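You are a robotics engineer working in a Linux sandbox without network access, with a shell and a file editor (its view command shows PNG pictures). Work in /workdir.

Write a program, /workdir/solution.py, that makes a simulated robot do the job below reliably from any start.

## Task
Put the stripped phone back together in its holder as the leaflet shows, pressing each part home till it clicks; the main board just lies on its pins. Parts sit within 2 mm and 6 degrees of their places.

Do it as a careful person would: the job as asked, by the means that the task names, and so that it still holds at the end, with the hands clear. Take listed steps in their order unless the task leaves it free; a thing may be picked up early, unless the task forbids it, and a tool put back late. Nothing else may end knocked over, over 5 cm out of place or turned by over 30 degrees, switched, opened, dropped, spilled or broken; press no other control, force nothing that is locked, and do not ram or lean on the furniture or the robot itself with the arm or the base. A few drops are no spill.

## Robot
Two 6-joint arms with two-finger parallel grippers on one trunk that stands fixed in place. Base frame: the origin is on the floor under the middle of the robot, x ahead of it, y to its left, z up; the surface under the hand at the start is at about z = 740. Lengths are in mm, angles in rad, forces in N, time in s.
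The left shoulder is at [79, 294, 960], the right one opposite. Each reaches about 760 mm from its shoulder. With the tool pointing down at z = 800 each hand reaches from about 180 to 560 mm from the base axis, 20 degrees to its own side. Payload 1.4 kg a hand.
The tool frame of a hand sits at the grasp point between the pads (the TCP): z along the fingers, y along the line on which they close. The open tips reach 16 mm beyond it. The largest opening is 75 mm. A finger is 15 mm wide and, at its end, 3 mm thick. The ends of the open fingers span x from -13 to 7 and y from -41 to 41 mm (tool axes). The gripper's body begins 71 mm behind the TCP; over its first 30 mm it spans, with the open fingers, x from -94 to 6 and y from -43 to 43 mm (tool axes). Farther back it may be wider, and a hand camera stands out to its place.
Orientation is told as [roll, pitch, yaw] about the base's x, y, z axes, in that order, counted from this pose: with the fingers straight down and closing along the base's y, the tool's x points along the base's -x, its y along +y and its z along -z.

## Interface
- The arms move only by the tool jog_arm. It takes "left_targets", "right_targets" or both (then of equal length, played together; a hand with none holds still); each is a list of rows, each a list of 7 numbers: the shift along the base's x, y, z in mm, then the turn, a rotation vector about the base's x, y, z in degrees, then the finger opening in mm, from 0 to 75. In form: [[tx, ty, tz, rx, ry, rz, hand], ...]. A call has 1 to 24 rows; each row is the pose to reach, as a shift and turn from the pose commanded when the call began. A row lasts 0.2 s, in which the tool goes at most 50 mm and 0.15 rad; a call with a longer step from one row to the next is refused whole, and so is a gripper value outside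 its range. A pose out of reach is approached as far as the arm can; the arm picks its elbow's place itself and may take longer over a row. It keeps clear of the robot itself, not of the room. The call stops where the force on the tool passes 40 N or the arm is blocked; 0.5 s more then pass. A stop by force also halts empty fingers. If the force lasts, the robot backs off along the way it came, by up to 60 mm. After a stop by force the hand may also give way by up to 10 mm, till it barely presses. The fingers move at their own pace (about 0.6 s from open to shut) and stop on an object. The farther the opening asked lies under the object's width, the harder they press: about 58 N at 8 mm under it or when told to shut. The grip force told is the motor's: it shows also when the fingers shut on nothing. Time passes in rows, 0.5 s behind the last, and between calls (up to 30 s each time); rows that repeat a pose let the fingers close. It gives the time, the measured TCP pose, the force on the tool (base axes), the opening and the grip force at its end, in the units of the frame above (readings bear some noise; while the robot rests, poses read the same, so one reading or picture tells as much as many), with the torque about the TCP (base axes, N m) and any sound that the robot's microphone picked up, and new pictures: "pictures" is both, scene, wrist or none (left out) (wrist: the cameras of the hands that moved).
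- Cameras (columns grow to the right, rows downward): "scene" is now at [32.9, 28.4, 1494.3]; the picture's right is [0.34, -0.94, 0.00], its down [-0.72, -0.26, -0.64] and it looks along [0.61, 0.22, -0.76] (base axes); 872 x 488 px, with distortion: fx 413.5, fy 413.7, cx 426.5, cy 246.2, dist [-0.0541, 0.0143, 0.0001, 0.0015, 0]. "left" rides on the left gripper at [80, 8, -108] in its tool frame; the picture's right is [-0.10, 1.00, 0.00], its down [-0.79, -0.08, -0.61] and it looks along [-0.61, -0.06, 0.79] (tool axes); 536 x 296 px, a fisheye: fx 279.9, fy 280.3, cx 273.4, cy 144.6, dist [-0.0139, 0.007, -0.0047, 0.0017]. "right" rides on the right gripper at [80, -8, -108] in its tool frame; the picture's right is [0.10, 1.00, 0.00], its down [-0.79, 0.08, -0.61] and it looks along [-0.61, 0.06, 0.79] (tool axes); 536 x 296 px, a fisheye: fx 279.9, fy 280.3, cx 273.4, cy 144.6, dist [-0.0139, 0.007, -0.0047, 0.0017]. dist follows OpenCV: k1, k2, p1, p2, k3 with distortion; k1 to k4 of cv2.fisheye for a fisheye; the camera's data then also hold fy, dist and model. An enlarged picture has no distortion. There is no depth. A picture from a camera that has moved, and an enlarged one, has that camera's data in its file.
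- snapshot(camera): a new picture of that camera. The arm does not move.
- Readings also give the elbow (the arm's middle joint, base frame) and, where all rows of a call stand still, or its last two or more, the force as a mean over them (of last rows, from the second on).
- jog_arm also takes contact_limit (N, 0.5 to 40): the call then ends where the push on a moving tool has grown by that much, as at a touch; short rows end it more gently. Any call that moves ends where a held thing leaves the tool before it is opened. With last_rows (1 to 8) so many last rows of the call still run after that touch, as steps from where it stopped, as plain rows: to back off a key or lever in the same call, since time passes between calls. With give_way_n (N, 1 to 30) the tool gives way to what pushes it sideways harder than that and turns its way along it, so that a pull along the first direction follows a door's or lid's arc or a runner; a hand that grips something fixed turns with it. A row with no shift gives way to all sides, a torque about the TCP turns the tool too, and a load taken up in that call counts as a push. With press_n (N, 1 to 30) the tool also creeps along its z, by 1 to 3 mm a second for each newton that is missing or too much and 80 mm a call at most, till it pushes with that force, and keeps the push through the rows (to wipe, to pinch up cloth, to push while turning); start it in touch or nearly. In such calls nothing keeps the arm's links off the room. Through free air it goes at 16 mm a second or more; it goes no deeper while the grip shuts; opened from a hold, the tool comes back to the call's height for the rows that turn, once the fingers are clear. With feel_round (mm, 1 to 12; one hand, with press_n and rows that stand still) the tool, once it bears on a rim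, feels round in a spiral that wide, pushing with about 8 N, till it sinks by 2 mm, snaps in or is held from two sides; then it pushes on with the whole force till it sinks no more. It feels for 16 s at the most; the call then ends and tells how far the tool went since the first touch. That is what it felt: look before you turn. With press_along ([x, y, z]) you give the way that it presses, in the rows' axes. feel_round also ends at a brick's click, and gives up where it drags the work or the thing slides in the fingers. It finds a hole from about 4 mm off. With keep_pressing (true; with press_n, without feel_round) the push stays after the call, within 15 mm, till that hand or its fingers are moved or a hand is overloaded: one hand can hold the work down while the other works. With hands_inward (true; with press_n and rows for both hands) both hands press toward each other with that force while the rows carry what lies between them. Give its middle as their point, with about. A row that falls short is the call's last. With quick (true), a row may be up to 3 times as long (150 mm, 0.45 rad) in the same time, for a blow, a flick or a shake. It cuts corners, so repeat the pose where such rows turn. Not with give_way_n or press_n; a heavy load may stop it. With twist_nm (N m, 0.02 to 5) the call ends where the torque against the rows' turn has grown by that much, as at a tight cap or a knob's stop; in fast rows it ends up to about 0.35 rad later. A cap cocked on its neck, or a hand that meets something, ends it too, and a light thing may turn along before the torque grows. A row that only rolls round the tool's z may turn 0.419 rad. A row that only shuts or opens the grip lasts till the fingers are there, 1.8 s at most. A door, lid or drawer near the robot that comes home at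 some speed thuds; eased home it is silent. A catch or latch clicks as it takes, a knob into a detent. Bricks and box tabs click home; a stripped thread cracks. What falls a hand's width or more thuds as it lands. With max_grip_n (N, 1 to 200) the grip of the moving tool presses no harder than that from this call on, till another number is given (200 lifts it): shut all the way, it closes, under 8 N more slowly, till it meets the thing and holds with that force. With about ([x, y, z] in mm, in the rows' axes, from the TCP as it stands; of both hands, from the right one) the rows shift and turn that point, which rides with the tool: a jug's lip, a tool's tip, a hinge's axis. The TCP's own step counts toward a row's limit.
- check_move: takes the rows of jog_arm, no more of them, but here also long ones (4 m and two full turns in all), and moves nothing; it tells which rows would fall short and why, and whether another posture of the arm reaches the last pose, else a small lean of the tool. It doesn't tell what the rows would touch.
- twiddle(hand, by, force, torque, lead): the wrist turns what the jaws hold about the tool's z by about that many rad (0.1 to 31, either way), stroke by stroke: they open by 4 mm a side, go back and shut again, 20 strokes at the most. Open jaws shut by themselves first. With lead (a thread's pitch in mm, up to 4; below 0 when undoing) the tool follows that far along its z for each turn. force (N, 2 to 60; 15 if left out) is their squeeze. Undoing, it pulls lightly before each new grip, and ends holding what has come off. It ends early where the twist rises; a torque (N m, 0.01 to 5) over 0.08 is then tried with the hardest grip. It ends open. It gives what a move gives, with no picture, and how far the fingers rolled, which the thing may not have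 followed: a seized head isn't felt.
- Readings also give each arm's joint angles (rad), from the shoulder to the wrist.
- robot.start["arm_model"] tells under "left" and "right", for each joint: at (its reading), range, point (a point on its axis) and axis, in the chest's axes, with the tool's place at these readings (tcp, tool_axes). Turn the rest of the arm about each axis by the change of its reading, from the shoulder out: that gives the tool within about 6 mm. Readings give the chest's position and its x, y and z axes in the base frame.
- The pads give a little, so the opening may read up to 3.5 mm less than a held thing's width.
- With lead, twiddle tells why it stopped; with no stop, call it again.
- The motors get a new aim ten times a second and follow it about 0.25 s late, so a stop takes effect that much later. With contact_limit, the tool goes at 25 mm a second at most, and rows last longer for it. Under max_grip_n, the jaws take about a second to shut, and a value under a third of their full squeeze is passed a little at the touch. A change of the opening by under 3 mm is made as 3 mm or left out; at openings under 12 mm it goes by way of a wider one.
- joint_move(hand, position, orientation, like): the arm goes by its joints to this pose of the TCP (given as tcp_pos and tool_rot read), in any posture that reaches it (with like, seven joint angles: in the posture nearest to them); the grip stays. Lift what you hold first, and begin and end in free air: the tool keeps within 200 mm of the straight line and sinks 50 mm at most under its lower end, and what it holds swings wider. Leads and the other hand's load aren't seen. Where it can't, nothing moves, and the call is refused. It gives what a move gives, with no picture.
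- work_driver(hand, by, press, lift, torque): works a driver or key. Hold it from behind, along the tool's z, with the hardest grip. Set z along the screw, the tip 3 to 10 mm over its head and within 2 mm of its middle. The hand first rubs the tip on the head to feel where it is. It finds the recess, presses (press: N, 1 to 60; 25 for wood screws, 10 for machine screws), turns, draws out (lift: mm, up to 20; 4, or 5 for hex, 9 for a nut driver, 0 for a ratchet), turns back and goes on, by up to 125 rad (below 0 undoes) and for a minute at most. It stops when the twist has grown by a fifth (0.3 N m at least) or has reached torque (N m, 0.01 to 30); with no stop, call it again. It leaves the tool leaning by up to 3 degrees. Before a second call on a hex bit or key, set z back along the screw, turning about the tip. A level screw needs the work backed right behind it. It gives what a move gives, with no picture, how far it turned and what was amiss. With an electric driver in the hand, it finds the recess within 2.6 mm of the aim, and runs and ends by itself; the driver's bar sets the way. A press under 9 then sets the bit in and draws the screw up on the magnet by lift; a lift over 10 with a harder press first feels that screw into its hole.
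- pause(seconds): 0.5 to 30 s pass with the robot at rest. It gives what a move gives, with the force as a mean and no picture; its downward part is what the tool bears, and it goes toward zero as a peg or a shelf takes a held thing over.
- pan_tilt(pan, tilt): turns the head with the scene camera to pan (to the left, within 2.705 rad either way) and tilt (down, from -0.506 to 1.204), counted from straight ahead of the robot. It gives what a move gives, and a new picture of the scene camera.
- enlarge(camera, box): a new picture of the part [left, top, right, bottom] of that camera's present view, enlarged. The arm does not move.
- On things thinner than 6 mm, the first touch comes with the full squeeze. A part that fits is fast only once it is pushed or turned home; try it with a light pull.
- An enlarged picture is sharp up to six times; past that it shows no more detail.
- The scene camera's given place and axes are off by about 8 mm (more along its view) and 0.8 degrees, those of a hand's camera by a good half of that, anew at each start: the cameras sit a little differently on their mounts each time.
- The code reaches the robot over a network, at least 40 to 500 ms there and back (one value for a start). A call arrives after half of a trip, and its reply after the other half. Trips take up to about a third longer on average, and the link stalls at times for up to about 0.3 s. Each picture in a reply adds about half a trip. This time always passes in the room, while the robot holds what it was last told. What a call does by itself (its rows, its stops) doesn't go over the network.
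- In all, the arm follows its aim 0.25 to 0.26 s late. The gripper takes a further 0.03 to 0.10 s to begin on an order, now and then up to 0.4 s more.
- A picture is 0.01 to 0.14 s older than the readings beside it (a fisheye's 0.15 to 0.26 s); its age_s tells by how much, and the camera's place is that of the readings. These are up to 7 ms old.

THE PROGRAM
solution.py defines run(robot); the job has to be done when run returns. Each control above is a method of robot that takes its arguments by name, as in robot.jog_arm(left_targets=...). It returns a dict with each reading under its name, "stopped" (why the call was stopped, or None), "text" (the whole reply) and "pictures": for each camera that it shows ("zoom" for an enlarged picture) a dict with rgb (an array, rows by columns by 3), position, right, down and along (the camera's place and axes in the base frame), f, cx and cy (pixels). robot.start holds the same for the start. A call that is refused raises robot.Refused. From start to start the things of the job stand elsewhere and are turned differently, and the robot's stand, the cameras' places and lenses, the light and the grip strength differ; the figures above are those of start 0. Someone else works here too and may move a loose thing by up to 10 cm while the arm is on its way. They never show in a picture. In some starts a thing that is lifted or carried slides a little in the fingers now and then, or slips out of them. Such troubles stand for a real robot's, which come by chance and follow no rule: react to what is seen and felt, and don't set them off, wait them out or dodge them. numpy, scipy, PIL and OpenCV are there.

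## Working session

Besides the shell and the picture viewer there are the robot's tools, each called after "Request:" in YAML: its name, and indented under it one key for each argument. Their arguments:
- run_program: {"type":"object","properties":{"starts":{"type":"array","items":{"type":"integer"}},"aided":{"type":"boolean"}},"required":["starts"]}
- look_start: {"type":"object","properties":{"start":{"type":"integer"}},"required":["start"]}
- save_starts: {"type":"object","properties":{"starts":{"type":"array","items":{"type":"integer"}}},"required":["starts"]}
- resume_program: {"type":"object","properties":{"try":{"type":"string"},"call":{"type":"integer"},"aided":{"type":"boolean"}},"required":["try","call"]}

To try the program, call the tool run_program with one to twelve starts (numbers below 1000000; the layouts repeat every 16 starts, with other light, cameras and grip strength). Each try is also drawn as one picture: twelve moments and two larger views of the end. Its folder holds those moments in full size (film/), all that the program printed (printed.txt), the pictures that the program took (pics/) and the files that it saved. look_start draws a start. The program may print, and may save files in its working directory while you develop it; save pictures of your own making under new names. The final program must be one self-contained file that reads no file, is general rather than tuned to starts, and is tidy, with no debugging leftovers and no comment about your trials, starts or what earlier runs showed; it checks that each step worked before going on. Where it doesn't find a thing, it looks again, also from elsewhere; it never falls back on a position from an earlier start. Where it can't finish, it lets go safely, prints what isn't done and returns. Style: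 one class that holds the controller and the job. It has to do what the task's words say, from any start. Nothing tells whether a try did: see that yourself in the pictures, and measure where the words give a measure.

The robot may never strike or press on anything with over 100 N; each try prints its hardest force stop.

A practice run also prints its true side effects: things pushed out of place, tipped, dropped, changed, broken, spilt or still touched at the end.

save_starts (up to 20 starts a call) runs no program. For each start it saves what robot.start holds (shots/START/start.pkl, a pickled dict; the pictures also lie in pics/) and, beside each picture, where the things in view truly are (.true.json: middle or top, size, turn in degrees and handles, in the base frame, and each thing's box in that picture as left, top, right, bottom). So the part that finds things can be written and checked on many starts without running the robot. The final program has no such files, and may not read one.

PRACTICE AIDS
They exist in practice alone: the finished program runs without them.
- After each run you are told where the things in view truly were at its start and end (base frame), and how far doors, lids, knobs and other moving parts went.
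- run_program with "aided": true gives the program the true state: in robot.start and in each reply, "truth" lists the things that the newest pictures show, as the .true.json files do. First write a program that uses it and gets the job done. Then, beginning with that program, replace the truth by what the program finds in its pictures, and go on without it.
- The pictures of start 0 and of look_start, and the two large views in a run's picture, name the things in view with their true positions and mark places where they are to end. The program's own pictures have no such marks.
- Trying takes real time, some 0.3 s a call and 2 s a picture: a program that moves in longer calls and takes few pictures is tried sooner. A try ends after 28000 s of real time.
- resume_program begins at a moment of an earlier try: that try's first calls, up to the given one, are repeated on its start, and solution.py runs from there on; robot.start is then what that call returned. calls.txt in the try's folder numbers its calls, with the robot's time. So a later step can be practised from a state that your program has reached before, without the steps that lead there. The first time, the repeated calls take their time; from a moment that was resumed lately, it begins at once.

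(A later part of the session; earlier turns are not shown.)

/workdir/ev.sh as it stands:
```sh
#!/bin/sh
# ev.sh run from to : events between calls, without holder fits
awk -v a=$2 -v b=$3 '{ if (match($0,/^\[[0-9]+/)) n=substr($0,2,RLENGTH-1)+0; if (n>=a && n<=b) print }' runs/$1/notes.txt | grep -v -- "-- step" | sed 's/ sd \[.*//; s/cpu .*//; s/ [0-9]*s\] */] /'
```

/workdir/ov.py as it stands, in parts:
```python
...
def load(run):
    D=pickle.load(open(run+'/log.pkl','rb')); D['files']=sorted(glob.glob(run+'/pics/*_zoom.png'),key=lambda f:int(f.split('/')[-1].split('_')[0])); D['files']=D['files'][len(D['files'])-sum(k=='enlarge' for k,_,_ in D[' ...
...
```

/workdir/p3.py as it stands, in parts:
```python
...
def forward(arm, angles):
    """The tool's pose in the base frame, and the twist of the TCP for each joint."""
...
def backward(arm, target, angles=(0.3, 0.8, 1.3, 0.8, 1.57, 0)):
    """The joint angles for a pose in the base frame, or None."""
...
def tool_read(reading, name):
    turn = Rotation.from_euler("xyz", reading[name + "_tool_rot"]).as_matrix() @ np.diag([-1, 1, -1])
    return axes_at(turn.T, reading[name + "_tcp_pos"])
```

```bash
cd /workdir && cat > off.py <<'EOF'
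# off.py run hand a b : robot's command (from force readings) minus the command by my bookkeeping, in joints (mrad)
import pickle,sys,numpy as np, solution as S
from scipy.spatial.transform import Rotation as R
np.set_printoptions(precision=1,suppress=True,linewidth=220)
def series(run,h):
    D=pickle.load(open('runs/'+run+'/log.pkl','rb')); L=D['log']
    import __main__; __main__.Record=S.Record
    class U(pickle.Unpickler):
        def find_class(s,m,n):
            return getattr(S,n) if hasattr(S,n) and not m.startswith(('numpy','builtins')) else super().find_class(m,n)
    import io
    ck=U(io.BytesIO(D['cks'][min(D['cks'])])).load()
    arm=[a for a in ck['arms'] if a.name==h][0]
    cmd=S.forward(arm,arm.command)[0]; out=[]
    for i,(k,kw,r) in enumerate(L):
        if k=='joint_move' and kw['hand']==h: cmd=S.tool_read({h+'_tcp_pos':kw['position'],h+'_tool_rot':kw['orientation']},h)
        t=kw.get(h+'_targets')
        if k!='jog_arm' or not t: continue
        row=np.array(t[-1]); cmd=cmd.copy(); cmd[:3,3]+=row[:3]; cmd[:3,:3]=R.from_rotvec(np.radians(row[3:6])).as_matrix()@cmd[:3,:3]
        if r.get('stopped'): cmd=S.tool_read(r,h)
        q=np.array(r[h+'_joint angles'])[S.JOINTS]
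        qm=S.backward(arm,S.tool_read(r,h),q); qc=S.backward(arm,cmd,q)
        if qm is None or qc is None: continue
        J=S.forward(arm,q)[1]
        w=np.r_[r[h+'_contact_force'],np.array(r[h+'_torque'])*1e3]
        tau=-J.T@w
        out.append((i+1,len(t),q,qc-qm,tau/S.STIFFNESS,J,qm-q))
    return out
if __name__=='__main__':
    a,b=int(sys.argv[3]),int(sys.argv[4])
    for i,n,q,d,e,J,m in series(sys.argv[1],sys.argv[2]):
        if a<=i<=b: print(i,'%2d'%n,'%.2f'%q[2],'cmd-q',(d*1e3).round().astype(int),'tau/K',(e*1e3).round().astype(int),'ik-q',(m*1e3).round().astype(int))
EOF
python3 off.py 026_start50 right 20 76; echo;  python3 off.py 026_start50 right 200 236; echo; python3 off.py 026_start50 right 340 366
```

```text
21 14 1.17 cmd-q [ 2 -5 -3 -7 -9 10] tau/K [ -7  -7 -13 -50 -10  18] ik-q [-1 -1  1  0  0 -2]
22  1 1.17 cmd-q [ 0  0 -1  0  0  0] tau/K [ -3   0  -5 -26   6   8] ik-q [-1 -2  1  0  0  0]
24  8 0.89 cmd-q [ -2   7  -8  -8 -11  13] tau/K [-17  -7 -10 -40  10  28] ik-q [ 1  1 -1  1  1  1]
25  1 0.89 cmd-q [-1  1 -1  0  0  1] tau/K [ -5   1  -1 -10  16   4] ik-q [0 0 0 2 1 0]
27 23 0.91 cmd-q [  0 -23  10 -18   7  -7] tau/K [ 2  6 13 60 -2 -3] ik-q [ 0 -1  2 -2 -1  0]
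28  1 0.91 cmd-q [ 1 -1  0  1  1 -1] tau/K [  4  -3   0  11 -15   3] ik-q [ 1 -1  2 -3  0  0]
30  9 1.12 cmd-q [  4 -24  -3  -3   7   6] tau/K [  3 -12  -9 -19  -4  10] ik-q [ 0  0 -1  0  0 -1]
31  1 1.12 cmd-q [ 1 -1  0  0  1  1] tau/K [  6 -10 -12 -40 -15   9] ik-q [-1  0  1 -2 -1 -1]
33 10 1.11 cmd-q [  3   1   8 -12  -5  -5] tau/K [ 0  4  2  3 -2 -4] ik-q [0 0 0 0 1 0]
34  1 1.11 cmd-q [ 1 -1  1  0  0 -1] tau/K [-6  1  1  2 17 -4] ik-q [ 0  1 -1  1 -1  0]
36  4 1.11 cmd-q [ 0  8  1 -2 -2  6] tau/K [  7  -1  -8 -36 -21   9] ik-q [ 1  1 -1  2  1 -1]
37  1 1.11 cmd-q [ 0  2 -4  4  0  1] tau/K [  5  -6 -13 -53 -14   4] ik-q [ 1 -1  3 -2  1  0]
38  1 1.11 cmd-q [-1  0  1 -1  0  0] tau/K [  0 -10 -10 -30   2   0] ik-q [ 1  0  2 -1  1  1]
39  4 1.11 cmd-q [ 2  7  5 -5  2  6] tau/K [  5  10   9  24 -16   6] ik-q [ 0  2 -5  4  0 -1]
40  2 1.11 cmd-q [ -6 -20  -5   3 -12  -3] tau/K [-3 -5  4 34  7 -1] ik-q [ 0  0  1  1 -1  1]
41  1 1.11 cmd-q [-1 -1  1 -1 -2  1] tau/K [-2 -3 -2 -1  6 -6] ik-q [ 1 -1  1  2  1  1]
42  5 1.11 cmd-q [-3 -1  1 -1 -1  1] tau/K [  1  -5  -5 -14  -4   1] ik-q [ 1 -1  0  2  1  0]
43  3 1.11 cmd-q [-2 -1  1 -1 -2  0] tau/K [-5 -3  0  6 17 -8] ik-q [ 1 -1  0  2  1  1]
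44  9 0.79 cmd-q [ -7   8 -14   6   7   6] tau/K [ -4 -15 -19 -80  20  15] ik-q [ 0  1 -1  1  1  0]
45  1 0.80 cmd-q [-2  1 -2  1  2  1] tau/K [  1  13  17  70  -2 -10] ik-q [ 0  2 -1  1 -1 -1]
47  2 0.81 cmd-q [ 12   3 -18   4  -1 -13] tau/K [ -2   9  19  94   7 -21] ik-q [-1 -1  3 -3  1 -1]
48  2 0.85 cmd-q [ -3  -1 -34  31   0  23] tau/K [  1  11  22 104  -2  -8] ik-q [ 0  1 -3  2  0  1]
49  2 0.85 cmd-q [ -2  11  -2  14  -6 -11] tau/K [  5 -12 -13 -43 -15   1] ik-q [ 1  1 -1  2  0  0]
50  2 0.85 cmd-q [-1 -5 -5  2 -5  7] tau/K [-8 11 13 48 17 -1] ik-q [0 0 1 0 0 0]
51  2 0.85 cmd-q [ -2   0   1  -1  -8 -19] tau/K [ -2   3  -1 -10   6  -4] ik-q [ 0  1  0 -1 -1 -1]
52  2 0.85 cmd-q [-1  0  1 -2 -9 -2] tau/K [ -4  20  27 109   7 -18] ik-q [ 1  1 -3  2  1  1]
53  1 0.85 cmd-q [ 0  0 -2 -1  1  0] tau/K [   6  -18  -27 -117  -17   22] ik-q [ 0  0 -1  2  0  1]
55  2 0.85 cmd-q [0 1 0 2 9 6] tau/K [   2  -13  -22 -100   -4   16] ik-q [ 1 -1  2 -1 -1  0]
56  2 0.85 cmd-q [ 0 -4 10 -5  0  7] tau/K [   4  -10  -23 -111  -18   25] ik-q [-1  3 -6  4  1 -1]
57  1 0.85 cmd-q [ 0  0  1 -1 -1 -2] tau/K [ -1 -23 -25 -92   5  19] ik-q [ 1  3 -6  5  2  1]
58 12 0.83 cmd-q [ 0 58  5  0 -6  2] tau/K [   1   14  -20 -165  -24   29] ik-q [-1 -2  5 -3 -1  1]
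59  1 0.83 cmd-q [ 0 -1  9 -7 -1  0] tau/K [  0  19  14  38  -2 -13] ik-q [ 1  0  1 -1  0  0]
61  1 0.83 cmd-q [ 1  0  1 -1 -1 -1] tau/K [ -4   6  -1 -19  12   1] ik-q [0 0 2 0 0 2]
62  3 0.83 cmd-q [ 1  0  0 -1 -1 -1] tau/K [-1  8 10 39  2 -3] ik-q [ 0 -1  1 -1  0  2]
63  4 0.83 cmd-q [ 0 -9 -2 -1  0  0] tau/K [  0  12  25 122   2 -23] ik-q [-1  1 -2  2  0  1]
64  1 0.83 cmd-q [ 0 -3  2 -3  1  1] tau/K [  3  -1  -6 -31 -12   2] ik-q [ 1  2 -5  3 -1  1]
65  1 0.84 cmd-q [ 0  1 -1  0  0  0] tau/K [ -5   7  11  48  17 -12] ik-q [-1  2 -5  4 -1  1]
67  3 0.84 cmd-q [ 0  1 -3  2  0  0] tau/K [-1  8 11 45  3 -9] ik-q [ 1  1 -3  3 -1  1]
68  4 0.84 cmd-q [ 0  6 -5  4  7  7] tau/K [-4 10 12 44  7 -5] ik-q [ 1 -1  2 -1  0  1]
69  1 0.84 cmd-q [ 0  1 -1  1  1  2] tau/K [ -8   7  10  44  28 -17] ik-q [ 1 -2  3 -2 -1 -1]
70 12 0.84 cmd-q [-1 60  2 -6 -4  2] tau/K [   7   20  -18 -167  -40   35] ik-q [ 0  0 -1 -2  0  0]
71  5 0.84 cmd-q [ -3 137  48  45 -33   3] tau/K [ -1 126  57  14 -46   5] ik-q [ 0  0  1  0  0 -2]
72  3 0.83 cmd-q [ 0  1 14 -8 -5 -2] tau/K [-1 32 13 -5 -9  1] ik-q [-1  2 -6  4  0  0]
73  4 0.83 cmd-q [  0 -23   2  -1  -1  -1] tau/K [  7 -21 -23 -87 -17  21] ik-q [-1  2 -5  5  1  2]
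74  4 0.82 cmd-q [ -1 -27   4   1   0   1] tau/K [  5 -22 -18 -52  -9  11] ik-q [ 0  1 -2  2  1  1]
75 24 1.79 cmd-q [-20 -25  19  18 -15 -26] tau/K [-2  5 18 68 10 -4] ik-q [ 0 -1  1  0  1  1]
76  1 1.79 cmd-q [-14   5   7   6  -5 -14] tau/K [ -2   3  -2 -24  16 -11] ik-q [0 0 1 0 1 0]

202 24 0.74 cmd-q [  4   7  11 -37  15  12] tau/K [   9  -34  -47 -210  -24   53] ik-q [-1  0 -2  1  0  1]
203  2 0.73 cmd-q [ -1 -20  36 -23  -4  -2] tau/K [  3  -6  -6 -21  -1  13] ik-q [ 1 -1  0  2 -1 -2]
204  1 0.73 cmd-q [ 0 -1  2 -1 -1 -2] tau/K [  8 -11 -16 -78 -24  25] ik-q [ 1  0 -2  1  0  0]
207  5 0.72 cmd-q [ -5   1  15 -10 -12 -18] tau/K [  3  -7 -12 -61  -9   2] ik-q [ 0  1 -3  3 -1  1]
208  4 0.68 cmd-q [ -7   4  28  -6 -10 -13] tau/K [  10  -16  -29 -151  -33   10] ik-q [-1 -1  2 -2  0 -1]
209  4 0.70 cmd-q [ -3   0  23 -13 -12 -14] tau/K [  5  -7 -12 -58 -23   7] ik-q [-1  1 -2  2  0  2]
210  1 0.67 cmd-q [-1 -2 36 -7 -1 -1] tau/K [   4  -17  -30 -155  -13   19] ik-q [ 0 -1  1 -1 -1  1]
211  4 0.71 cmd-q [ -7   4   7  -6 -10 -11] tau/K [   3   -8  -19 -102  -10    1] ik-q [-1 -2  4 -4  0  0]
212  2 0.69 cmd-q [ 6 -3 23  9 11 12] tau/K [   3  -22  -38 -193  -11   24] ik-q [ 0 -2  2 -1  0 -1]
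213  4 0.71 cmd-q [ 3  3 13 -7 -2 -6] tau/K [  1 -13 -20 -96   1   2] ik-q [-1 -1  4 -1  0  0]
214  1 0.71 cmd-q [ 1 -2  5 -3 -1 -1] tau/K [  3  -9 -17 -87 -11   8] ik-q [ 1  1 -1  2 -1  1]
215  1 0.71 cmd-q [ 0 -1  2 -1  0  0] tau/K [  2 -15 -20 -93  -9  11] ik-q [ 1  2 -2  3 -1  1]
216  4 0.73 cmd-q [ -1   1  23 -16  -9  -5] tau/K [-3 16 18 72  3 -1] ik-q [ 0  3 -6  5  1  2]
217  2 0.73 cmd-q [ 1  0 -7 18  2  5] tau/K [   5  -25  -36 -164  -17   22] ik-q [-1  0  0  0  0  0]
218  2 0.72 cmd-q [ 2 -1 14 -7  5  0] tau/K [  -3  -23  -35 -167    9    7] ik-q [ 0  0  0  1 -2  0]
219  4 0.73 cmd-q [ 1 -1 24 -5 -7 -2] tau/K [  -1  -23  -36 -171    4    5] ik-q [ 1  1 -2  0  1  0]
220  2 0.72 cmd-q [ 0 -1 11 -1 13  3] tau/K [  -6  -28  -37 -167   22    4] ik-q [ 1  2 -3  1  1  1]
221  4 0.73 cmd-q [  1   2   9  -1   1 -10] tau/K [  2 -12 -18 -89  -5   3] ik-q [ 0  1 -1  1  1  1]
222  2 0.71 cmd-q [-1 -2 26 -7  0  6] tau/K [ -10   -6  -19 -109   27    4] ik-q [-1  1 -2  3  1  0]
223  4 0.72 cmd-q [-1  3 18 -3  4  4] tau/K [   2  -21  -27 -120   -5    9] ik-q [ 0 -2  4 -5  1  0]
224  2 0.69 cmd-q [ 0 -3 42 -5 -9 -6] tau/K [ -4   0  -5 -34   4  -3] ik-q [ 0 -1 -1  0 -2  0]
225  4 0.71 cmd-q [-2  1 28 -4 -2  7] tau/K [   8  -24  -29 -126  -21   16] ik-q [-1 -2  1 -1 -1 -1]
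226  4 0.71 cmd-q [  1   0  32 -10  -1  -4] tau/K [  4   2 -11 -79 -11   4] ik-q [ 0  0  1 -1  1 -2]
227  4 0.74 cmd-q [ 1  1  2 -9  1  6] tau/K [  -1  -23  -33 -151    5   15] ik-q [ 1  0  1 -2 -1 -1]
228  1 0.74 cmd-q [ 0 -2  6 -2 -1 -1] tau/K [   0  -13  -21 -103    2    9] ik-q [ 1  1 -2  0  0  0]
229  1 0.71 cmd-q [ 0  0 26 -6  2  2] tau/K [  -2  -22  -35 -171    7    9] ik-q [ 1  0  1 -1 -1 -2]
230  4 0.73 cmd-q [ 0  1 17 -6 -6  0] tau/K [  -5  -19  -27 -128    6    2] ik-q [ 1 -1  1 -2  0  1]
231  1 0.72 cmd-q [-1  0  8 -3 -1  0] tau/K [  7 -12 -18 -87 -17   7] ik-q [-1 -2  2 -1 -1 -1]
232  2 0.74 cmd-q [  0   1 -18  18   3   0] tau/K [  0 -20 -20 -76   2   5] ik-q [ 1  0 -1  0  0 -1]
233  1 0.74 cmd-q [-2  1 -1 -4  1  0] tau/K [  3 -11 -14 -61  -4   6] ik-q [ 1  1  1  1  0 -1]
234  1 0.74 cmd-q [-1  1 -1  0  0 -1] tau/K [ 4 14 16 68 -6  7] ik-q [ 0  0 -3  2  0  0]
235  4 0.76 cmd-q [  0  -2  24 -15   5  -3] tau/K [-1  7 13 60 14 -1] ik-q [ 0  4 -5  3  0 -1]
236  2 0.75 cmd-q [-1 -1  8  6 -7  2] tau/K [  -1  -21  -29 -131    3    9] ik-q [ 0  0 -3  2 -1  1]

340  1 1.01 cmd-q [0 0 0 0 0 0] tau/K [  4   2   1   3 -16   3] ik-q [ 0 -2  3 -2  1  0]
341 12 1.01 cmd-q [-1 38  6 -3 -3  1] tau/K [  6  23  -3 -66 -48  29] ik-q [ 0  1 -2  4  2  2]
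342  5 0.98 cmd-q [ -2 107  76  49 -49   2] tau/K [ -2 115  40 -34 -84  21] ik-q [ 1 -3  3 -1  1  0]
343  5 0.97 cmd-q [ 2  0 14 -7 -9  0] tau/K [  1  28  13  12 -19  -6] ik-q [ 0 -1  0  0  0  1]
344  4 0.97 cmd-q [  0 -25   2  -3  -2  -1] tau/K [  3  -3  -1   3 -11   4] ik-q [ 0  1 -3  2  0  1]
345  4 0.97 cmd-q [ -1 -11   1  -5  -1   0] tau/K [ -5 -18 -22 -79  13  11] ik-q [ 1  2 -2  1  1  1]
346 12 0.80 cmd-q [ -2 -12   7 -10 -12   2] tau/K [ -2  -1  -4 -20   8   0] ik-q [ 1 -1  3 -1  2  0]
347  1 0.81 cmd-q [ 0 -2 -2 -2  0  0] tau/K [-3 10  8 23 15 -3] ik-q [-1  0 -2  1  0  0]
349  4 0.86 cmd-q [-1  2 -4 -4  1  6] tau/K [ 0  6  2 -4  1  6] ik-q [0 0 1 0 0 2]
350  2 0.86 cmd-q [ -1   1  -3  15 -14 -14] tau/K [ -2   5   1  -3   7 -10] ik-q [ 0 -1  3 -2  0  0]
351  1 0.86 cmd-q [ 1 -2  3 -3  0  1] tau/K [  2  -1  -4 -20  -3 -11] ik-q [ 0  1  1  1  0 -1]
352  5 0.87 cmd-q [ 0 -1 -7 -1 -2 -1] tau/K [  8 -11 -13 -54 -27   9] ik-q [ 0  0  1 -1  1  1]
353  3 0.87 cmd-q [-1 -1 -6 -1 -2  0] tau/K [  3  -6 -13 -68  -8   2] ik-q [ 1  0  1  0  0 -1]
354 16 0.94 cmd-q [ -8  18 -50  30 -17  -4] tau/K [  -1  -23  -35 -145    8  -48] ik-q [ 2  0 -1  1  2  1]
355  1 0.96 cmd-q [ -2   4 -30  11  -4  -2] tau/K [ 2 13 18 72 -4 30] ik-q [ 1  0  2 -1  0  1]
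357  2 1.00 cmd-q [ -1  12 -34  36  -1  10] tau/K [  7  28  34 125 -21  45] ik-q [ 0  0  1 -2  1  0]
358  4 1.02 cmd-q [ -8   2 -16  13 -19  -2] tau/K [ -2  41  44 140   2  43] ik-q [ 0  0 -2  2  0 -1]
359  1 1.02 cmd-q [-5  3 -6  6 -6 -2] tau/K [  3  47  47 141 -11  50] ik-q [ 0  0  0 -1  0  1]
360  4 1.03 cmd-q [-10  -1 -11   8 -24  -3] tau/K [  0  36  41 137  -8  43] ik-q [ 1  0  0  0  1 -1]
361  1 1.04 cmd-q [-6  2 -5  5 -7 -3] tau/K [  2  45  43 124 -12  44] ik-q [ 2  2 -1  0  1  2]
362  4 1.04 cmd-q [ -9  -2 -10   8 -24  -8] tau/K [ -2  33  38 125   2  39] ik-q [ 1 -1  1 -1 -1  0]
363  1 1.05 cmd-q [-5  4 -9  9 -5 -1] tau/K [  1  43  46 147  -5  50] ik-q [0 1 1 0 0 1]
364  4 1.06 cmd-q [-10  -2 -10   9 -22  -5] tau/K [ 0 22 24 77  3 21] ik-q [ 0  0  0 -1  0 -2]
365  1 1.07 cmd-q [-5  2 -4  3 -7 -2] tau/K [  0  40  43 134   3  42] ik-q [ 1  0  1 -1 -1  0]
366  4 1.08 cmd-q [-10   1 -15  13 -23  -9] tau/K [  3  27  32 109 -11  28] ik-q [ 0 -1  2  0  1  1]
```

```bash
cd /workdir && python3 - <<'EOF'
import off,numpy as np, solution as S
np.set_printoptions(precision=1,suppress=True,linewidth=220)
for run,h in (('026_start50','right'),('026_start49','right'),('026_start45','right')):
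    print(run)
    for i,n,q,d,e,J,m in off.series(run,h):
        if n>=9 and abs(d[1])<0.036: 
            c=J@d
            print(i,'%2d'%n,q.round(2).tolist(),'cmd-q',(d*1e3).round().astype(int),'cart',c[:3],np.degrees(c[3:]))
EOF
```

```text
026_start50
21 14 [0.04, 0.92, 1.17, 1.28, 1.24, 0.99] cmd-q [ 2 -5 -3 -7 -9 10] cart [3.  2.4 2.6] [ 0.4 -0.6 -0.5]
27 23 [0.55, 1.01, 0.91, 0.98, 1.58, 0.15] cmd-q [  0 -23  10 -18   7  -7] cart [4.9 1.  8.7] [ 0.5 -1.7  0.3]
30  9 [0.56, 0.96, 1.12, 0.62, 1.83, 0.49] cmd-q [  4 -24  -3  -3   7   6] cart [ 3.9  4.1 14.1] [ 0.8 -1.7 -0.2]
33 10 [0.3, 1.01, 1.12, 0.48, 1.58, 0.04] cmd-q [  3   1   8 -12  -5  -5] cart [-0.6  2.4 -2. ] [ 0.2 -0.1  0.6]
44  9 [0.5, 1.13, 0.79, 0.74, 1.78, 0.44] cmd-q [ -7   8 -14   6   7   6] cart [ 3.3 -4.  -0.6] [-0.2 -0.1 -0.9]
75 24 [-0.29, 0.04, 1.79, 1.24, 1.57, -0.28] cmd-q [-20 -25  19  18 -15 -26] cart [-9.9 -0.9  2. ] [0.9 0.4 0.4]
202 24 [0.55, 1.17, 0.74, 0.73, 1.83, 0.47] cmd-q [  4   7  11 -37  15  12] cart [ 3.8  2.8 -4.3] [ 0.3 -1.3 -0.8]
248 10 [0.55, 1.15, 0.81, 0.67, 1.85, 0.48] cmd-q [  4 -13  -4   5  -1   2] cart [0.5 3.4 8.4] [ 0.5 -0.6  0.2]
271 10 [0.55, 1.16, 0.82, 0.68, 1.85, 0.49] cmd-q [  1 -19 -12 -11   2  -9] cart [ 7.3  4.5 15.3] [ 0.9 -2.1  0.4]
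278 13 [0.31, 0.98, 1.25, 0.34, 1.35, -0.33] cmd-q [ -7  11 -25   2 -13   5] cart [5.7 0.3 2. ] [ 0.9 -0.3 -0.2]
287  9 [0.3, 0.91, 1.4, 0.19, 1.33, -0.31] cmd-q [ -5   6 -25   4 -11   3] cart [6.4 1.  4.9] [ 0.8 -0.6 -0.1]
306 12 [0.57, 1.05, 1.0, 0.52, 1.87, 0.46] cmd-q [  0   4 -10 -10  17   4] cart [ 5.  -0.1  2.3] [-0.1 -1.2 -0.7]
346 12 [0.33, 1.15, 0.8, 1.01, 1.55, -0.06] cmd-q [ -2 -12   7 -10 -12   2] cart [2.1 1.7 4.3] [ 0.9 -0.6 -0.1]
354 16 [0.6, 1.04, 0.94, 1.05, 1.42, -0.96] cmd-q [ -8  18 -50  30 -17  -4] cart [4.1 1.7 3.7] [ 0.9  0.4 -0.1]
408  9 [0.41, 1.12, 0.9, 1.03, 1.41, -1.16] cmd-q [ -1  18 -50  34 -14   2] cart [2.1 2.9 3.2] [ 0.7  0.5 -0.1]
433 11 [0.44, 1.13, 0.84, 1.08, 1.47, -1.19] cmd-q [ -9  26 -76  53 -18  -5] cart [4.7 0.2 5.9] [ 0.9  0.5 -0.2]
460 11 [0.42, 1.13, 0.92, 1.04, 1.43, -1.23] cmd-q [ -5  21 -66  49 -14  -3] cart [3.8 1.3 5.5] [ 0.6  0.5 -0.1]
477 20 [0.36, 1.2, 0.76, 1.03, 1.56, 0.27] cmd-q [  0 -11   7 -11   6  10] cart [2.7 0.5 3.4] [ 0.1 -0.8 -0.6]
502  9 [0.59, 0.93, 1.17, 0.79, 1.72, 0.56] cmd-q [ -5 -17 -11   2   8   2] cart [ 6.7  0.3 10.8] [ 0.5 -1.5 -0.5]
562 12 [0.58, 1.05, 0.96, 0.96, 1.7, 0.56] cmd-q [ 3 31  6  0  2  4] cart [ -6.2  -2.6 -16.5] [-1.2  1.7 -0.1]
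577 12 [0.57, 1.04, 0.96, 0.97, 1.73, 0.66] cmd-q [ 1 34  7 -4  7  6] cart [ -4.9  -3.9 -18.3] [-1.4  1.6 -0.3]
581 22 [-0.3, 0.04, 1.83, 1.23, 1.59, -0.29] cmd-q [  0  15 -30  17 -18  -6] cart [4.4 1.4 3.4] [ 1.  -0.2  0.3]
644 24 [0.46, 0.85, 1.39, 0.85, 1.54, -1.5] cmd-q [ -5  15 -43  48 -21  -7] cart [0.1 1.5 2.3] [0.5 1.6 0.2]
671 10 [0.47, 0.85, 1.39, 0.86, 1.53, -1.55] cmd-q [ -8  17 -44  40 -14   2] cart [ 2.6 -0.3  2.1] [ 0.4  1.  -0.6]
697 10 [0.46, 0.84, 1.4, 0.85, 1.53, -1.56] cmd-q [ -7  18 -46  42 -16   6] cart [2.3 0.6 2.2] [ 0.5  1.1 -0.7]
724 10 [0.46, 0.86, 1.38, 0.86, 1.53, -1.54] cmd-q [ -5  10 -34  39 -17  -8] cart [0.5 0.6 2.8] [0.5 1.2 0.2]
751  9 [0.46, 0.85, 1.38, 0.87, 1.53, -1.55] cmd-q [ -4   9 -28  32 -16  -8] cart [0.1 1.  1.9] [0.5 1.1 0.3]
777 10 [0.46, 0.85, 1.39, 0.86, 1.53, -1.55] cmd-q [ -4   6 -23  27 -17  -5] cart [-0.1  1.   1.8] [0.6 1.  0.1]
800 10 [0.46, 0.86, 1.37, 0.87, 1.53, -1.55] cmd-q [ -6   8 -24  27 -16  -4] cart [ 0.4 -0.   1.5] [ 0.5  0.9 -0.1]
825 10 [0.46, 0.86, 1.37, 0.87, 1.53, -1.55] cmd-q [ -5  12 -33  35 -15  -3] cart [0.7 0.6 1.8] [ 0.4  1.1 -0.1]
849 10 [0.46, 0.85, 1.38, 0.86, 1.53, -1.55] cmd-q [ -7  15 -37  33 -15  -4] cart [2.1 0.3 1.2] [ 0.5  1.  -0.2]
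873 10 [0.46, 0.85, 1.37, 0.87, 1.53, -1.55] cmd-q [ -7  13 -29  24 -16  -2] cart [1.9 0.3 0.4] [ 0.6  0.8 -0.3]
897 10 [0.46, 0.86, 1.38, 0.87, 1.53, -1.55] cmd-q [ -6   8 -33  30 -16  -1] cart [2.3 0.9 3.4] [ 0.7  0.7 -0.3]
924 10 [0.46, 0.84, 1.4, 0.86, 1.53, -1.55] cmd-q [ -6  13 -32  31 -14  -5] cart [1.5 0.4 1.3] [ 0.4  0.9 -0. ]
946 10 [0.46, 0.85, 1.38, 0.86, 1.53, -1.55] cmd-q [ -7  13 -36  33 -14  -3] cart [2.3 0.  1.9] [ 0.4  0.9 -0.2]
971 10 [0.46, 0.85, 1.39, 0.86, 1.53, -1.56] cmd-q [ -7  14 -36  31 -17   1] cart [2.  0.8 1.3] [ 0.6  0.9 -0.4]
994 10 [0.46, 0.86, 1.38, 0.86, 1.53, -1.56] cmd-q [ -5   8 -29  30 -14   3] cart [1.1 0.6 2.6] [ 0.5  0.8 -0.4]
1017 10 [0.46, 0.85, 1.38, 0.87, 1.53, -1.55] cmd-q [ -8  16 -36  27 -14  -4] cart [3.3 0.1 1. ] [ 0.6  0.7 -0.2]
1042  9 [0.46, 0.85, 1.38, 0.87, 1.53, -1.56] cmd-q [ -8   7 -22  23 -14   4] cart [ 1.  -0.8  1.6] [ 0.5  0.7 -0.6]
1066 10 [0.46, 0.84, 1.4, 0.86, 1.53, -1.56] cmd-q [ -6  17 -41  34 -13   3] cart [2.6 0.7 1.5] [ 0.4  0.9 -0.5]
1092 10 [0.46, 0.84, 1.41, 0.85, 1.53, -1.56] cmd-q [ -4  16 -44  38 -15   0] cart [2.5 2.3 2.7] [ 0.5  0.9 -0.2]
1113 10 [0.46, 0.85, 1.38, 0.87, 1.53, -1.56] cmd-q [ -7  12 -36  31 -13  -1] cart [2.9 0.2 2.5] [ 0.5  0.7 -0.3]
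1140 10 [0.46, 0.85, 1.38, 0.86, 1.53, -1.56] cmd-q [ -9  16 -40  36 -14   1] cart [ 2.6 -0.6  1.9] [ 0.4  1.  -0.5]
1165 10 [0.46, 0.85, 1.39, 0.86, 1.53, -1.56] cmd-q [ -5  10 -34  34 -14   1] cart [1.4 0.6 2.8] [ 0.5  0.9 -0.3]
1189 10 [0.46, 0.85, 1.38, 0.86, 1.53, -1.56] cmd-q [ -5  12 -36  35 -13   8] cart [1.3 0.6 2.5] [ 0.4  0.9 -0.7]
1216 10 [0.46, 0.84, 1.4, 0.85, 1.53, -1.57] cmd-q [ -6  22 -48  42 -14   6] cart [2.3 0.5 0.9] [ 0.3  1.2 -0.7]
1241 24 [-0.3, 0.05, 1.82, 1.25, 1.57, -0.31] cmd-q [ -8 -27  -2  22 -23  17] cart [-4.3  4.   7.1] [ 1.2 -0.8 -1.4]
026_start49
21 14 [0.05, 0.8, 1.37, 1.2, 1.24, 1.01] cmd-q [  3   1 -13  -2 -11   5] cart [4.2 3.2 2.6] [ 0.6 -0.7 -0.2]
27 19 [0.55, 1.04, 0.83, 1.05, 1.61, 0.17] cmd-q [  4  15 -29   5  10  -6] cart [ 3.6  2.2 -0.1] [-0.3 -0.7  0.4]
33 10 [0.3, 0.99, 1.2, 0.39, 1.6, 0.04] cmd-q [ 0  1  2 -6 -8 -1] cart [ 0.2  1.3 -0.8] [ 0.4 -0.1  0.3]
45  9 [0.5, 1.11, 0.88, 0.66, 1.83, 0.44] cmd-q [ -3   2 -11   4   7   4] cart [ 2.9 -1.9  2.1] [-0.1 -0.4 -0.6]
154 11 [0.36, 0.94, 1.36, 0.33, 1.77, 0.32] cmd-q [-4 -5 -3 -7 -5 -9] cart [ 3.6 -0.5  4. ] [ 0.2 -0.7  0.4]
171 11 [0.5, 1.11, 0.86, 0.68, 1.83, 0.44] cmd-q [  4   6 -12   0   5   4] cart [1.3 2.8 0.8] [ 0.1 -0.4 -0.1]
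198 24 [-0.3, 0.04, 1.79, 1.25, 1.58, -0.3] cmd-q [ -6 -20  16  14 -17 -12] cart [-7.2  3.   1.1] [1.  0.3 0.4]
255 22 [0.32, 1.1, 0.9, 0.94, 1.56, -0.06] cmd-q [  6  -3   0 -15  -6   2] cart [2.6 5.3 1.3] [ 0.7 -0.9  0.3]
269 16 [0.56, 1.06, 0.88, 1.1, 1.37, -0.97] cmd-q [  5   3 -12   3  -7  -7] cart [0.2 4.2 1.4] [ 0.5 -0.1  0.7]
296 20 [-0.3, 0.04, 1.8, 1.25, 1.57, -0.3] cmd-q [-3 13  1  4  2  3] cart [-1.3 -0.7 -3.3] [ 0.2  1.  -0.4]
332 23 [0.42, 0.9, 1.3, 0.98, 1.47, -1.52] cmd-q [  4   8 -24   3  -6  -7] cart [4.6 5.  1.8] [ 0.6 -0.6  0.6]
347 11 [0.58, 1.13, 0.75, 1.24, 1.48, -0.98] cmd-q [-1  0 -6 -1  2  1] cart [1.9 0.2 1.4] [ 0.1 -0.4 -0.1]
375 19 [-0.3, 0.03, 1.79, 1.24, 1.57, -0.3] cmd-q [-6 16  6  7  2  4] cart [-3.2 -0.8 -4.9] [ 0.4  1.6 -0.5]
475 16 [0.2, 0.96, 1.2, 0.67, 1.74, 0.43] cmd-q [ -3   7 -20  11  -7   9] cart [2.8 0.4 1.7] [ 0.5 -0.1 -0.5]
522 11 [0.56, 1.07, 0.91, 0.88, 1.77, 0.52] cmd-q [ -6   6 -32  16  -6   9] cart [4.9 0.8 5.4] [ 0.8 -0.3 -0.7]
567 23 [-0.3, 0.03, 1.79, 1.25, 1.57, -0.3] cmd-q [-1 19 12 -4  1 -3] cart [-1.6 -0.1 -7.2] [0.4 1.5 0.1]
026_start45
21 14 [0.04, 0.84, 1.31, 1.21, 1.24, 1.0] cmd-q [  1   1  -6   1 -11   7] cart [1.9 2.2 1.7] [ 0.5 -0.1 -0.5]
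27 18 [0.56, 0.92, 1.06, 0.83, 1.57, 0.15] cmd-q [  1  -1 -10   2   4  -7] cart [2.3 0.9 3.4] [-0.  -0.7  0.4]
33 10 [0.3, 0.94, 1.24, 0.34, 1.56, 0.02] cmd-q [ 3  1  5 -4 -4 -2] cart [-1.3  1.9 -1.6] [0.1 0.1 0.4]
46  9 [0.51, 1.04, 0.96, 0.6, 1.78, 0.42] cmd-q [ -6   9 -22  11   5   5] cart [ 4.  -2.6  1.3] [-0.  -0.2 -0.8]
74 24 [-0.3, 0.04, 1.8, 1.25, 1.58, -0.29] cmd-q [-3  7  2  2 -7 -8] cart [-0.8  0.4 -2.1] [0.5 0.5 0.3]
120 19 [0.28, 1.05, 0.97, 1.02, 1.62, 1.43] cmd-q [ 0  1 -3 -6  8  7] cart [ 2.5 -0.5  0.1] [-0.3 -0.5 -0.4]
131 16 [0.56, 1.07, 0.85, 1.04, 1.59, 0.54] cmd-q [ 2  2 -2  0 -2 -3] cart [-0.6  1.1 -0.6] [0.1 0.1 0.3]
153 22 [-0.3, 0.04, 1.8, 1.25, 1.57, -0.3] cmd-q [ 1 12  3  0 -1 -4] cart [-0.5  0.5 -3.4] [0.3 0.8 0.3]
195 24 [0.49, 0.82, 1.44, 0.79, 1.56, -1.47] cmd-q [  4   5 -10  -3  12  -6] cart [3.2 1.7 0.7] [-0.4 -0.7  0.5]
206 12 [0.64, 1.1, 0.8, 1.16, 1.56, -0.95] cmd-q [  1  13 -17   9   6   2] cart [ 0.5 -0.  -1.7] [-0.4  0.  -0.1]
233 19 [-0.3, 0.04, 1.8, 1.25, 1.57, -0.3] cmd-q [-1 11 -1  2  6  5] cart [-0.4 -0.9 -2.3] [-0.1  0.7 -0.4]
311 16 [0.17, 0.96, 1.15, 0.73, 1.63, 0.4] cmd-q [  0   5 -15  -5   4   5] cart [5.3 0.6 2. ] [ 0.  -0.9 -0.3]
328 12 [0.55, 1.11, 0.79, 0.96, 1.66, 0.51] cmd-q [ -5 -13   9 -11   6   4] cart [ 3.8 -1.9  4.4] [ 0.2 -0.9 -0.6]
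351 23 [-0.3, 0.04, 1.8, 1.25, 1.57, -0.3] cmd-q [ 2  8  6  0 -4 -4] cart [-1.   1.3 -3.2] [0.4 0.7 0.3]
```

```bash
cd /workdir && ./ev.sh 026_start46 755 900 | grep -v "fit#.* H " | cut -c1-230
```

```text
[756] fit#200 main board 0.86 103 [0.0 0.5 1.0 -0.3 -2.4 0.5]
[756] seen [-0.6 -0.8 5.2 -0.6 -1.0 -0.5] (true [558.0, -74.0, 787.0] -91.00 2 [784.0, 789.0])
[760] fit#202 main board 0.97 121 [0.8 0.9 -0.8 -1.4 0.3 0.9]
[760] INSPECTED [0.3 0.1 0.2 -1.4 0.3 0.4] (0.37 0.62) (true [559.0, -75.0, 781.0] -90.00 0 [779.0, 783.0])
[760] PLAN shield right 0 26 0.61 from [-104.4 6.0 -22.5 -0.0 0.0 30.0] to [0.0 28.0 4.0 0.0 0.0 0.0] 
[763] fit#203 shield 0.96 153 [-2.1 0.6 0.6 0.5 0.3 2.0]
[766] lined 3 [-0.2 2.0 11.5 1.2 0.3 -1.3]
[779] lined 13 [0.5 -0.3 1.1 1.3 0.5 0.1]
[781] gripped [(29.4, 7.5), (29.0, 21.2)] [0.5 0.0 1.3 1.3 0.5 0.1]
[784] fit#205 shield 0.46 85 [-0.0 0.8 0.3 -0.1 -1.6 -0.0]
[784] seen [-5.2 3.3 11.1 -0.2 -1.0 0.7] (true [562.0, -69.0, 796.0] -89.00 9 [792.0, 801.0])
[787] lined 3 [-1.0 1.4 6.3 -0.6 -1.8 -0.1]
[788] fit#207 shield 0.30 79 [0.3 0.3 0.7 -0.4 -1.9 0.1]
With the shield: it is not clear how it sits in the fingers.
[791] fit#209 shield 0.48 84 [0.4 0.1 0.1 0.7 0.6 0.1]
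[791] seen [-1.7 1.9 12.9 0.6 0.7 0.2] (true [561.0, -72.0, 798.0] -90.00 10 [794.0, 803.0])
[795] lined 4 [-0.7 1.4 5.0 0.4 -0.0 0.1]
[796] fit#211 shield WIDE 0.80 75 [0.2 -0.2 2.9 -0.3 -9.7 0.5]
[799] fit#212 shield 0.31 124 [-0.0 0.5 0.3 0.5 -1.6 -0.6]
With the shield: it is not clear how it sits in the fingers.
[804] lined 4 [-1.5 2.5 6.3 0.9 -0.2 -0.4]
[805] down [-0.4 -0.2 -2.0 0.4 -0.7 -0.3] [-3.1, -2.3, 6.1]
[808] PLAN shield right 0 22 0.52 from [-79.7 -19.1 -30.5 0.0 0.0 -0.3] to [0.0 28.0 4.0 0.0 0.0 0.0] 
[811] fit#213 shield 0.95 81 [1.4 2.1 -0.5 -0.1 0.4 -0.0]
[811] fit#214 shield 0.95 81 [-1.0 -0.3 -0.5 -0.1 0.4 -0.1]
[811] fit#215 shield 0.67 82 [0.5 -6.7 4.4 -2.9 0.7 0.1]
[811] fit#216 shield 0.50 82 [-0.9 -4.7 4.4 -0.6 6.1 -3.2]
[811] fit#217 shield 0.95 81 [-0.0 0.0 -0.0 0.0 -0.0 0.0]
[813] lined 2 [-3.5 4.6 18.6 2.1 0.9 0.5]
[816] lined 3 [-0.3 -0.8 0.2 1.9 0.9 0.2]
[818] gripped [(29.5, 8.9), (29.4, 17.4)] [-0.4 -0.9 0.2 1.9 0.9 0.2]
[819] STOPPED stopped in row 6 (right hand): the held thing left the tool; the commanded pose is now the measured one [30.9, 0.0]
With the shield: it has slipped out of the fingers.
[824] FOUND shield [-85.2 -1.5 -22.0 0.0 0.0 7.5] (true [532.0, 11.0, 754.0] -73.00 28 [746.0, 763.0])
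[824] PLAN shield right 0 22 0.52 from [-85.2 -1.5 -22.0 0.0 0.0 7.5] to [0.0 28.0 4.0 0.0 0.0 0.0] 
[828] fit#219 shield 0.68 82 [-2.4 5.8 -4.2 15.4 8.2 4.5]
[828] fit#220 shield 0.58 83 [0.3 8.7 -5.4 10.7 4.4 2.6]
[828] fit#221 shield 0.30 82 [-0.8 2.3 -3.7 -3.4 -2.8 0.2]
[828] fit#222 shield 0.64 67 [-0.9 -1.1 -4.2 -2.5 -9.7 0.1]
[828] fit#223 shield 0.36 69 [1.1 -1.7 -1.5 -16.7 2.1 -1.3]
[828] fit#224 shield 0.49 65 [-6.9 4.8 -3.5 24.0 4.9 0.7]
[828] fit#225 shield 0.63 65 [-1.4 0.6 -5.7 -0.1 -26.8 0.0]
[828] fit#226 shield 0.49 67 [-2.7 0.1 0.3 -4.0 30.6 -0.2]
[828] fit#227 shield 0.62 81 [-2.5 1.1 0.7 33.9 7.4 6.4]
[828] fit#228 shield 0.58 67 [-5.3 0.4 3.5 -0.7 1.6 0.2]
[828] fit#229 shield 0.57 82 [1.5 -1.2 0.6 -34.0 -7.4 6.3]
[828] fit#230 shield 0.60 67 [5.4 -0.4 3.5 0.8 -1.6 0.1]
With the shield: it is not where it was.
[834] FOUND shield [-39.8 -67.4 -18.0 -0.0 -0.0 -90.0] (true [532.0, 11.0, 754.0] -73.00 28 [746.0, 763.0])
[834] PLAN shield right 0 22 1.95 from [-39.8 -67.4 -18.0 0.0 0.0 90.0] to [0.0 28.0 4.0 0.0 0.0 0.0] 
[837] fit#232 shield 0.78 40 [0.7 -1.8 0.1 2.0 -0.3 -0.1]
[837] fit#233 shield 0.00 0 [0.0 0.0 -0.0 0.0 0.0 0.0]
[837] fit#234 shield 0.00 0 [-0.0 0.0 -0.0 0.0 0.0 0.0]
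[837] fit#235 shield 0.90 21 [0.1 -0.7 0.4 0.3 -10.2 3.3]
[837] fit#236 shield 0.73 30 [-0.6 -2.0 -1.8 -6.3 -9.3 -3.7]
[837] fit#237 shield 0.42 40 [0.2 -0.9 0.7 4.1 2.0 4.6]
[837] fit#238 shield 0.50 24 [2.0 1.6 -2.0 -0.2 -15.4 0.6]
[837] fit#239 shield 0.74 43 [3.7 -5.5 3.7 -3.9 24.5 -3.4]
[837] fit#240 shield 0.57 23 [-3.2 -1.0 0.7 -0.3 13.8 -0.5]
[837] fit#241 shield 0.73 44 [-1.3 5.7 5.8 3.3 -0.7 1.2]
[837] fit#242 shield 0.74 19 [1.6 1.8 -1.8 -1.1 -10.3 1.1]
With the shield: it is not where it was.
[842] FOUND shield [-39.9 -3.0 -18.0 -0.0 -0.0 -90.0] (true [532.0, 11.0, 754.0] -73.00 28 [746.0, 763.0])
[842] PLAN shield right 0 22 1.95 from [-39.9 -3.0 -18.0 0.0 0.0 90.0] to [0.0 28.0 4.0 0.0 0.0 0.0] 
[845] fit#244 shield 0.92 24 [0.2 -4.6 4.5 4.5 0.7 1.0]
[845] fit#245 shield 0.49 67 [9.0 0.4 1.8 -11.1 4.0 -2.2]
[845] fit#246 shield 0.00 0 [-0.0 -0.0 0.0 -0.0 0.0 -0.0]
[845] fit#247 shield 0.47 53 [13.6 0.4 4.3 -8.6 4.6 1.6]
[845] fit#248 shield 0.35 48 [2.4 -1.4 1.5 1.3 4.9 -4.4]
[845] fit#249 shield 0.35 60 [1.3 -2.8 0.8 12.0 16.2 1.1]
[845] fit#250 shield 0.49 45 [-3.0 3.8 -10.7 7.5 -12.8 9.1]
[845] fit#251 shield 0.49 69 [-1.7 0.2 0.4 -0.3 28.0 0.3]
[845] fit#252 shield 0.47 78 [-2.0 -7.3 1.7 1.9 -3.1 -3.3]
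[845] fit#253 shield 0.44 66 [-0.0 -0.0 0.0 -0.0 -0.0 0.2]
[845] fit#254 shield 0.53 75 [1.9 7.3 1.9 -3.1 4.4 -4.4]
With the shield: it is not where it was.
[850] FOUND shield [-85.2 -1.5 -22.0 0.0 0.0 7.5] (true [532.0, 11.0, 754.0] -73.00 28 [746.0, 763.0])
[850] PLAN shield right 90 34 0.80 from [-85.2 -1.5 -22.0 0.0 0.0 7.5] to [0.0 28.0 4.0 0.0 0.0 0.0] 
[853] fit#256 shield 0.46 71 [-5.0 3.5 -6.1 10.6 14.2 8.6]
[853] fit#257 shield 0.38 77 [6.0 -2.6 6.2 15.3 5.4 -3.1]
[853] fit#258 shield 0.36 70 [-3.4 1.3 -4.2 10.7 23.3 -2.6]
[853] fit#259 shield 0.16 43 [0.3 1.5 -0.3 -5.1 -2.2 -0.1]
[853] fit#260 shield 0.47 80 [2.0 2.0 5.6 2.2 -1.8 1.3]
[853] fit#261 shield 0.39 71 [-0.3 2.2 -1.7 16.3 5.2 2.8]
[853] fit#262 shield 0.34 71 [-1.1 -0.3 -4.8 -0.6 -5.3 0.3]
[853] fit#263 shield 0.49 65 [-2.1 -0.3 -1.5 -0.9 17.9 1.4]
[853] fit#264 shield 0.27 83 [1.6 -3.0 4.4 8.4 -9.5 4.9]
[853] fit#265 shield 0.54 87 [-1.3 -1.1 2.5 -17.1 -5.4 -0.1]
[853] fit#266 shield 0.29 82 [-1.7 3.3 4.7 -6.9 9.3 5.1]
With the shield: it is not where it was.
[858] FOUND shield [-196.8 -100.4 -30.0 0.0 0.0 0.0] (true [532.0, 11.0, 754.0] -73.00 28 [746.0, 763.0])
[858] PLAN shield right 0 26 0.62 from [-196.8 -100.4 -30.0 0.0 0.0 0.0] to [0.0 28.0 4.0 0.0 0.0 0.0] 
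[862] fit#268 shield 0.50 82 [-2.5 -5.8 1.0 -7.1 -0.1 -0.4]
[862] fit#269 shield 0.60 87 [-0.7 -8.6 6.5 1.2 1.1 0.8]
[862] fit#270 shield 0.51 86 [-0.3 -0.7 3.5 -8.9 -0.4 -0.8]
[862] fit#271 shield 0.54 76 [2.6 4.9 -4.4 -5.0 5.2 6.9]
[862] fit#272 shield 0.63 98 [-1.5 -6.0 8.8 8.9 7.1 2.7]
[862] fit#273 shield 0.61 87 [-0.3 -5.2 -0.5 5.1 -0.7 -2.2]
[862] fit#274 shield 0.62 93 [-0.5 -5.6 3.7 7.3 -27.7 2.7]
[862] fit#275 shield 0.70 84 [-2.7 -1.9 -1.5 -21.6 26.6 3.0]
[862] fit#276 shield 0.69 61 [4.8 1.7 -5.8 -0.9 22.4 -1.6]
[862] fit#277 shield 0.56 86 [-0.1 1.1 -0.7 10.8 1.1 -1.4]
[862] fit#278 shield 0.69 61 [-4.8 -1.7 -5.8 0.9 -22.4 -1.7]
[862] fit#279 shield 0.57 47 [-0.7 16.2 2.8 -17.7 -0.3 -1.4]
With the shield: it is not where it was.
[868] FOUND shield [190.6 30.1 -16.0 0.0 0.0 -15.0] (true [532.0, 11.0, 754.0] -73.00 28 [746.0, 763.0])
[868] PLAN shield right 270 -34 0.86 from [190.6 30.1 -16.0 0.0 0.0 -15.0] to [0.0 28.0 4.0 0.0 0.0 0.0] 
[871] fit#281 shield 0.52 71 [-0.2 -4.1 2.4 7.0 -3.4 -0.1]
[871] fit#282 shield 0.68 37 [-2.9 4.0 0.5 -6.1 -6.6 -0.8]
[871] fit#283 shield 0.26 65 [-2.2 4.9 3.2 -10.1 -6.4 -0.9]
[871] fit#284 shield 0.28 61 [4.3 -0.4 -2.1 -11.2 8.4 2.3]
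[871] fit#285 shield 0.44 96 [-0.4 0.9 5.0 6.6 1.4 -1.1]
[871] fit#286 shield 0.53 89 [0.2 0.9 0.4 3.4 -0.7 -0.5]
[871] fit#287 shield 0.55 66 [-0.1 0.3 1.5 3.1 -1.8 -4.2]
[871] fit#288 shield 0.53 83 [1.5 0.2 3.2 -3.6 8.6 2.3]
[871] fit#289 shield 0.29 58 [3.4 1.3 5.5 1.5 4.7 -6.3]
[871] fit#290 shield 0.56 72 [0.6 -0.5 2.9 -3.3 1.0 0.2]
[871] fit#291 shield 0.28 78 [-2.1 -0.6 6.3 0.9 -11.6 -1.3]
With the shield: it is not where it was.
[876] FOUND shield [-0.7 -74.5 -2.0 0.0 0.0 0.0] (true [532.0, 11.0, 754.0] -73.00 28 [746.0, 763.0])
[876] PLAN shield right 0 22 0.52 from [-0.7 -74.5 -2.0 0.0 0.0 0.0] to [0.0 28.0 4.0 0.0 0.0 0.0] 
[879] fit#293 shield 0.84 55 [-0.1 -2.3 -2.6 14.8 -1.4 -1.1]
[879] fit#294 shield 0.84 55 [-0.2 1.5 -3.0 14.5 -0.5 -0.5]
[879] fit#295 shield 0.00 0 [0.0 0.0 0.0 -0.0 -0.0 0.0]
[879] fit#296 shield 0.58 71 [0.4 -2.2 2.8 17.7 -0.8 -0.2]
[879] fit#297 shield 0.79 29 [-0.4 -0.8 -6.3 1.4 -6.0 0.4]
[879] fit#298 shield 0.63 49 [-0.2 3.9 1.6 -5.2 2.0 4.4]
[879] fit#299 shield 0.60 40 [3.8 3.8 -5.6 19.3 -12.7 9.9]
[879] fit#300 shield 0.76 45 [-3.8 3.2 -4.0 21.3 21.5 -7.4]
[879] fit#301 shield 0.81 32 [-0.2 -0.5 1.3 4.1 -0.2 2.3]
[879] fit#302 shield 0.90 51 [0.5 -2.3 -4.2 -0.6 -8.2 4.4]
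[879] fit#303 shield 0.42 31 [2.7 1.6 3.5 -3.1 0.6 1.4]
[879] fit#304 shield 0.51 53 [0.1 1.2 -0.0 -4.4 -4.3 2.0]
With the shield: it is not where it was.
[884] FOUND shield [-1.5 41.6 7.4 0.0 0.0 -1.1] (true [532.0, 11.0, 754.0] -73.00 28 [746.0, 763.0])
[884] PLAN shield right 90 34 0.85 from [-1.5 41.6 7.4 0.0 0.0 -1.1] to [0.0 28.0 4.0 0.0 0.0 0.0] 
[887] fit#306 shield 0.33 64 [4.9 0.2 1.0 4.6 2.4 2.0]
[887] fit#307 shield 0.52 52 [3.3 -3.1 -2.2 -5.5 1.6 0.1]
[887] fit#308 shield 0.39 57 [-1.9 -0.3 -0.5 -3.8 -9.2 7.9]
[887] fit#309 shield 0.39 76 [3.6 -1.3 6.8 1.9 -8.6 -0.8]
[887] fit#310 shield 0.43 46 [-0.8 6.6 5.3 11.6 0.2 -0.8]
[887] fit#311 shield 0.65 31 [-0.5 0.1 -5.4 11.9 -2.3 4.5]
[887] fit#312 shield 0.39 46 [2.0 -3.7 -3.7 4.1 -20.0 -6.0]
[887] fit#313 shield 0.32 57 [1.3 4.3 2.7 27.4 11.6 1.4]
[887] fit#314 shield 0.49 45 [4.3 5.0 2.8 -4.0 -17.8 4.9]
[887] fit#315 shield 0.40 75 [-0.2 -5.5 3.0 3.7 0.6 0.5]
[887] fit#316 shield 0.48 42 [-0.2 -4.7 -0.6 8.9 19.7 2.8]
With the shield: it is not where it was.
[892] FOUND shield [171.6 31.3 -16.0 0.0 0.0 75.0] (true [532.0, 11.0, 754.0] -73.00 28 [746.0, 763.0])
[892] PLAN shield right 0 22 1.12 from [171.6 31.3 -16.0 0.0 0.0 75.0] to [0.0 28.0 4.0 0.0 0.0 0.0] 
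[895] fit#318 shield 0.40 60 [4.4 -6.5 -0.6 6.9 -0.7 -0.4]
[895] fit#319 shield 0.34 94 [-0.0 -0.3 1.4 -1.1 1.7 0.6]
[895] fit#320 shield 0.00 0 [0.0 -0.0 -0.0 -0.0 0.0 0.0]
[895] fit#321 shield 0.62 74 [-2.6 -5.3 -0.5 -2.0 -4.2 -0.1]
[895] fit#322 shield 0.00 0 [0.0 0.0 0.0 0.0 0.0 -0.0]
[895] fit#323 shield 0.53 72 [1.8 -0.3 0.2 1.0 -11.6 -3.8]
[895] fit#324 shield 0.79 43 [3.0 -0.1 0.1 -1.0 -21.3 -1.0]
[895] fit#325 shield 0.51 41 [0.9 0.9 1.0 12.5 1.6 -1.7]
[895] fit#326 shield 0.42 73 [0.8 -0.4 -0.2 6.9 -6.1 -1.0]
[895] fit#327 shield 0.69 64 [-1.3 -0.0 0.6 1.0 -2.7 -0.3]
[895] fit#328 shield 0.61 31 [-0.6 2.9 1.9 -9.1 6.2 -0.8]
With the shield: it is not where it was.
Given up: the shield does not go home. Not fitted: shield, battery, back cover.
calls 896 zooms 148 sim 1316.3 real 2166 
```

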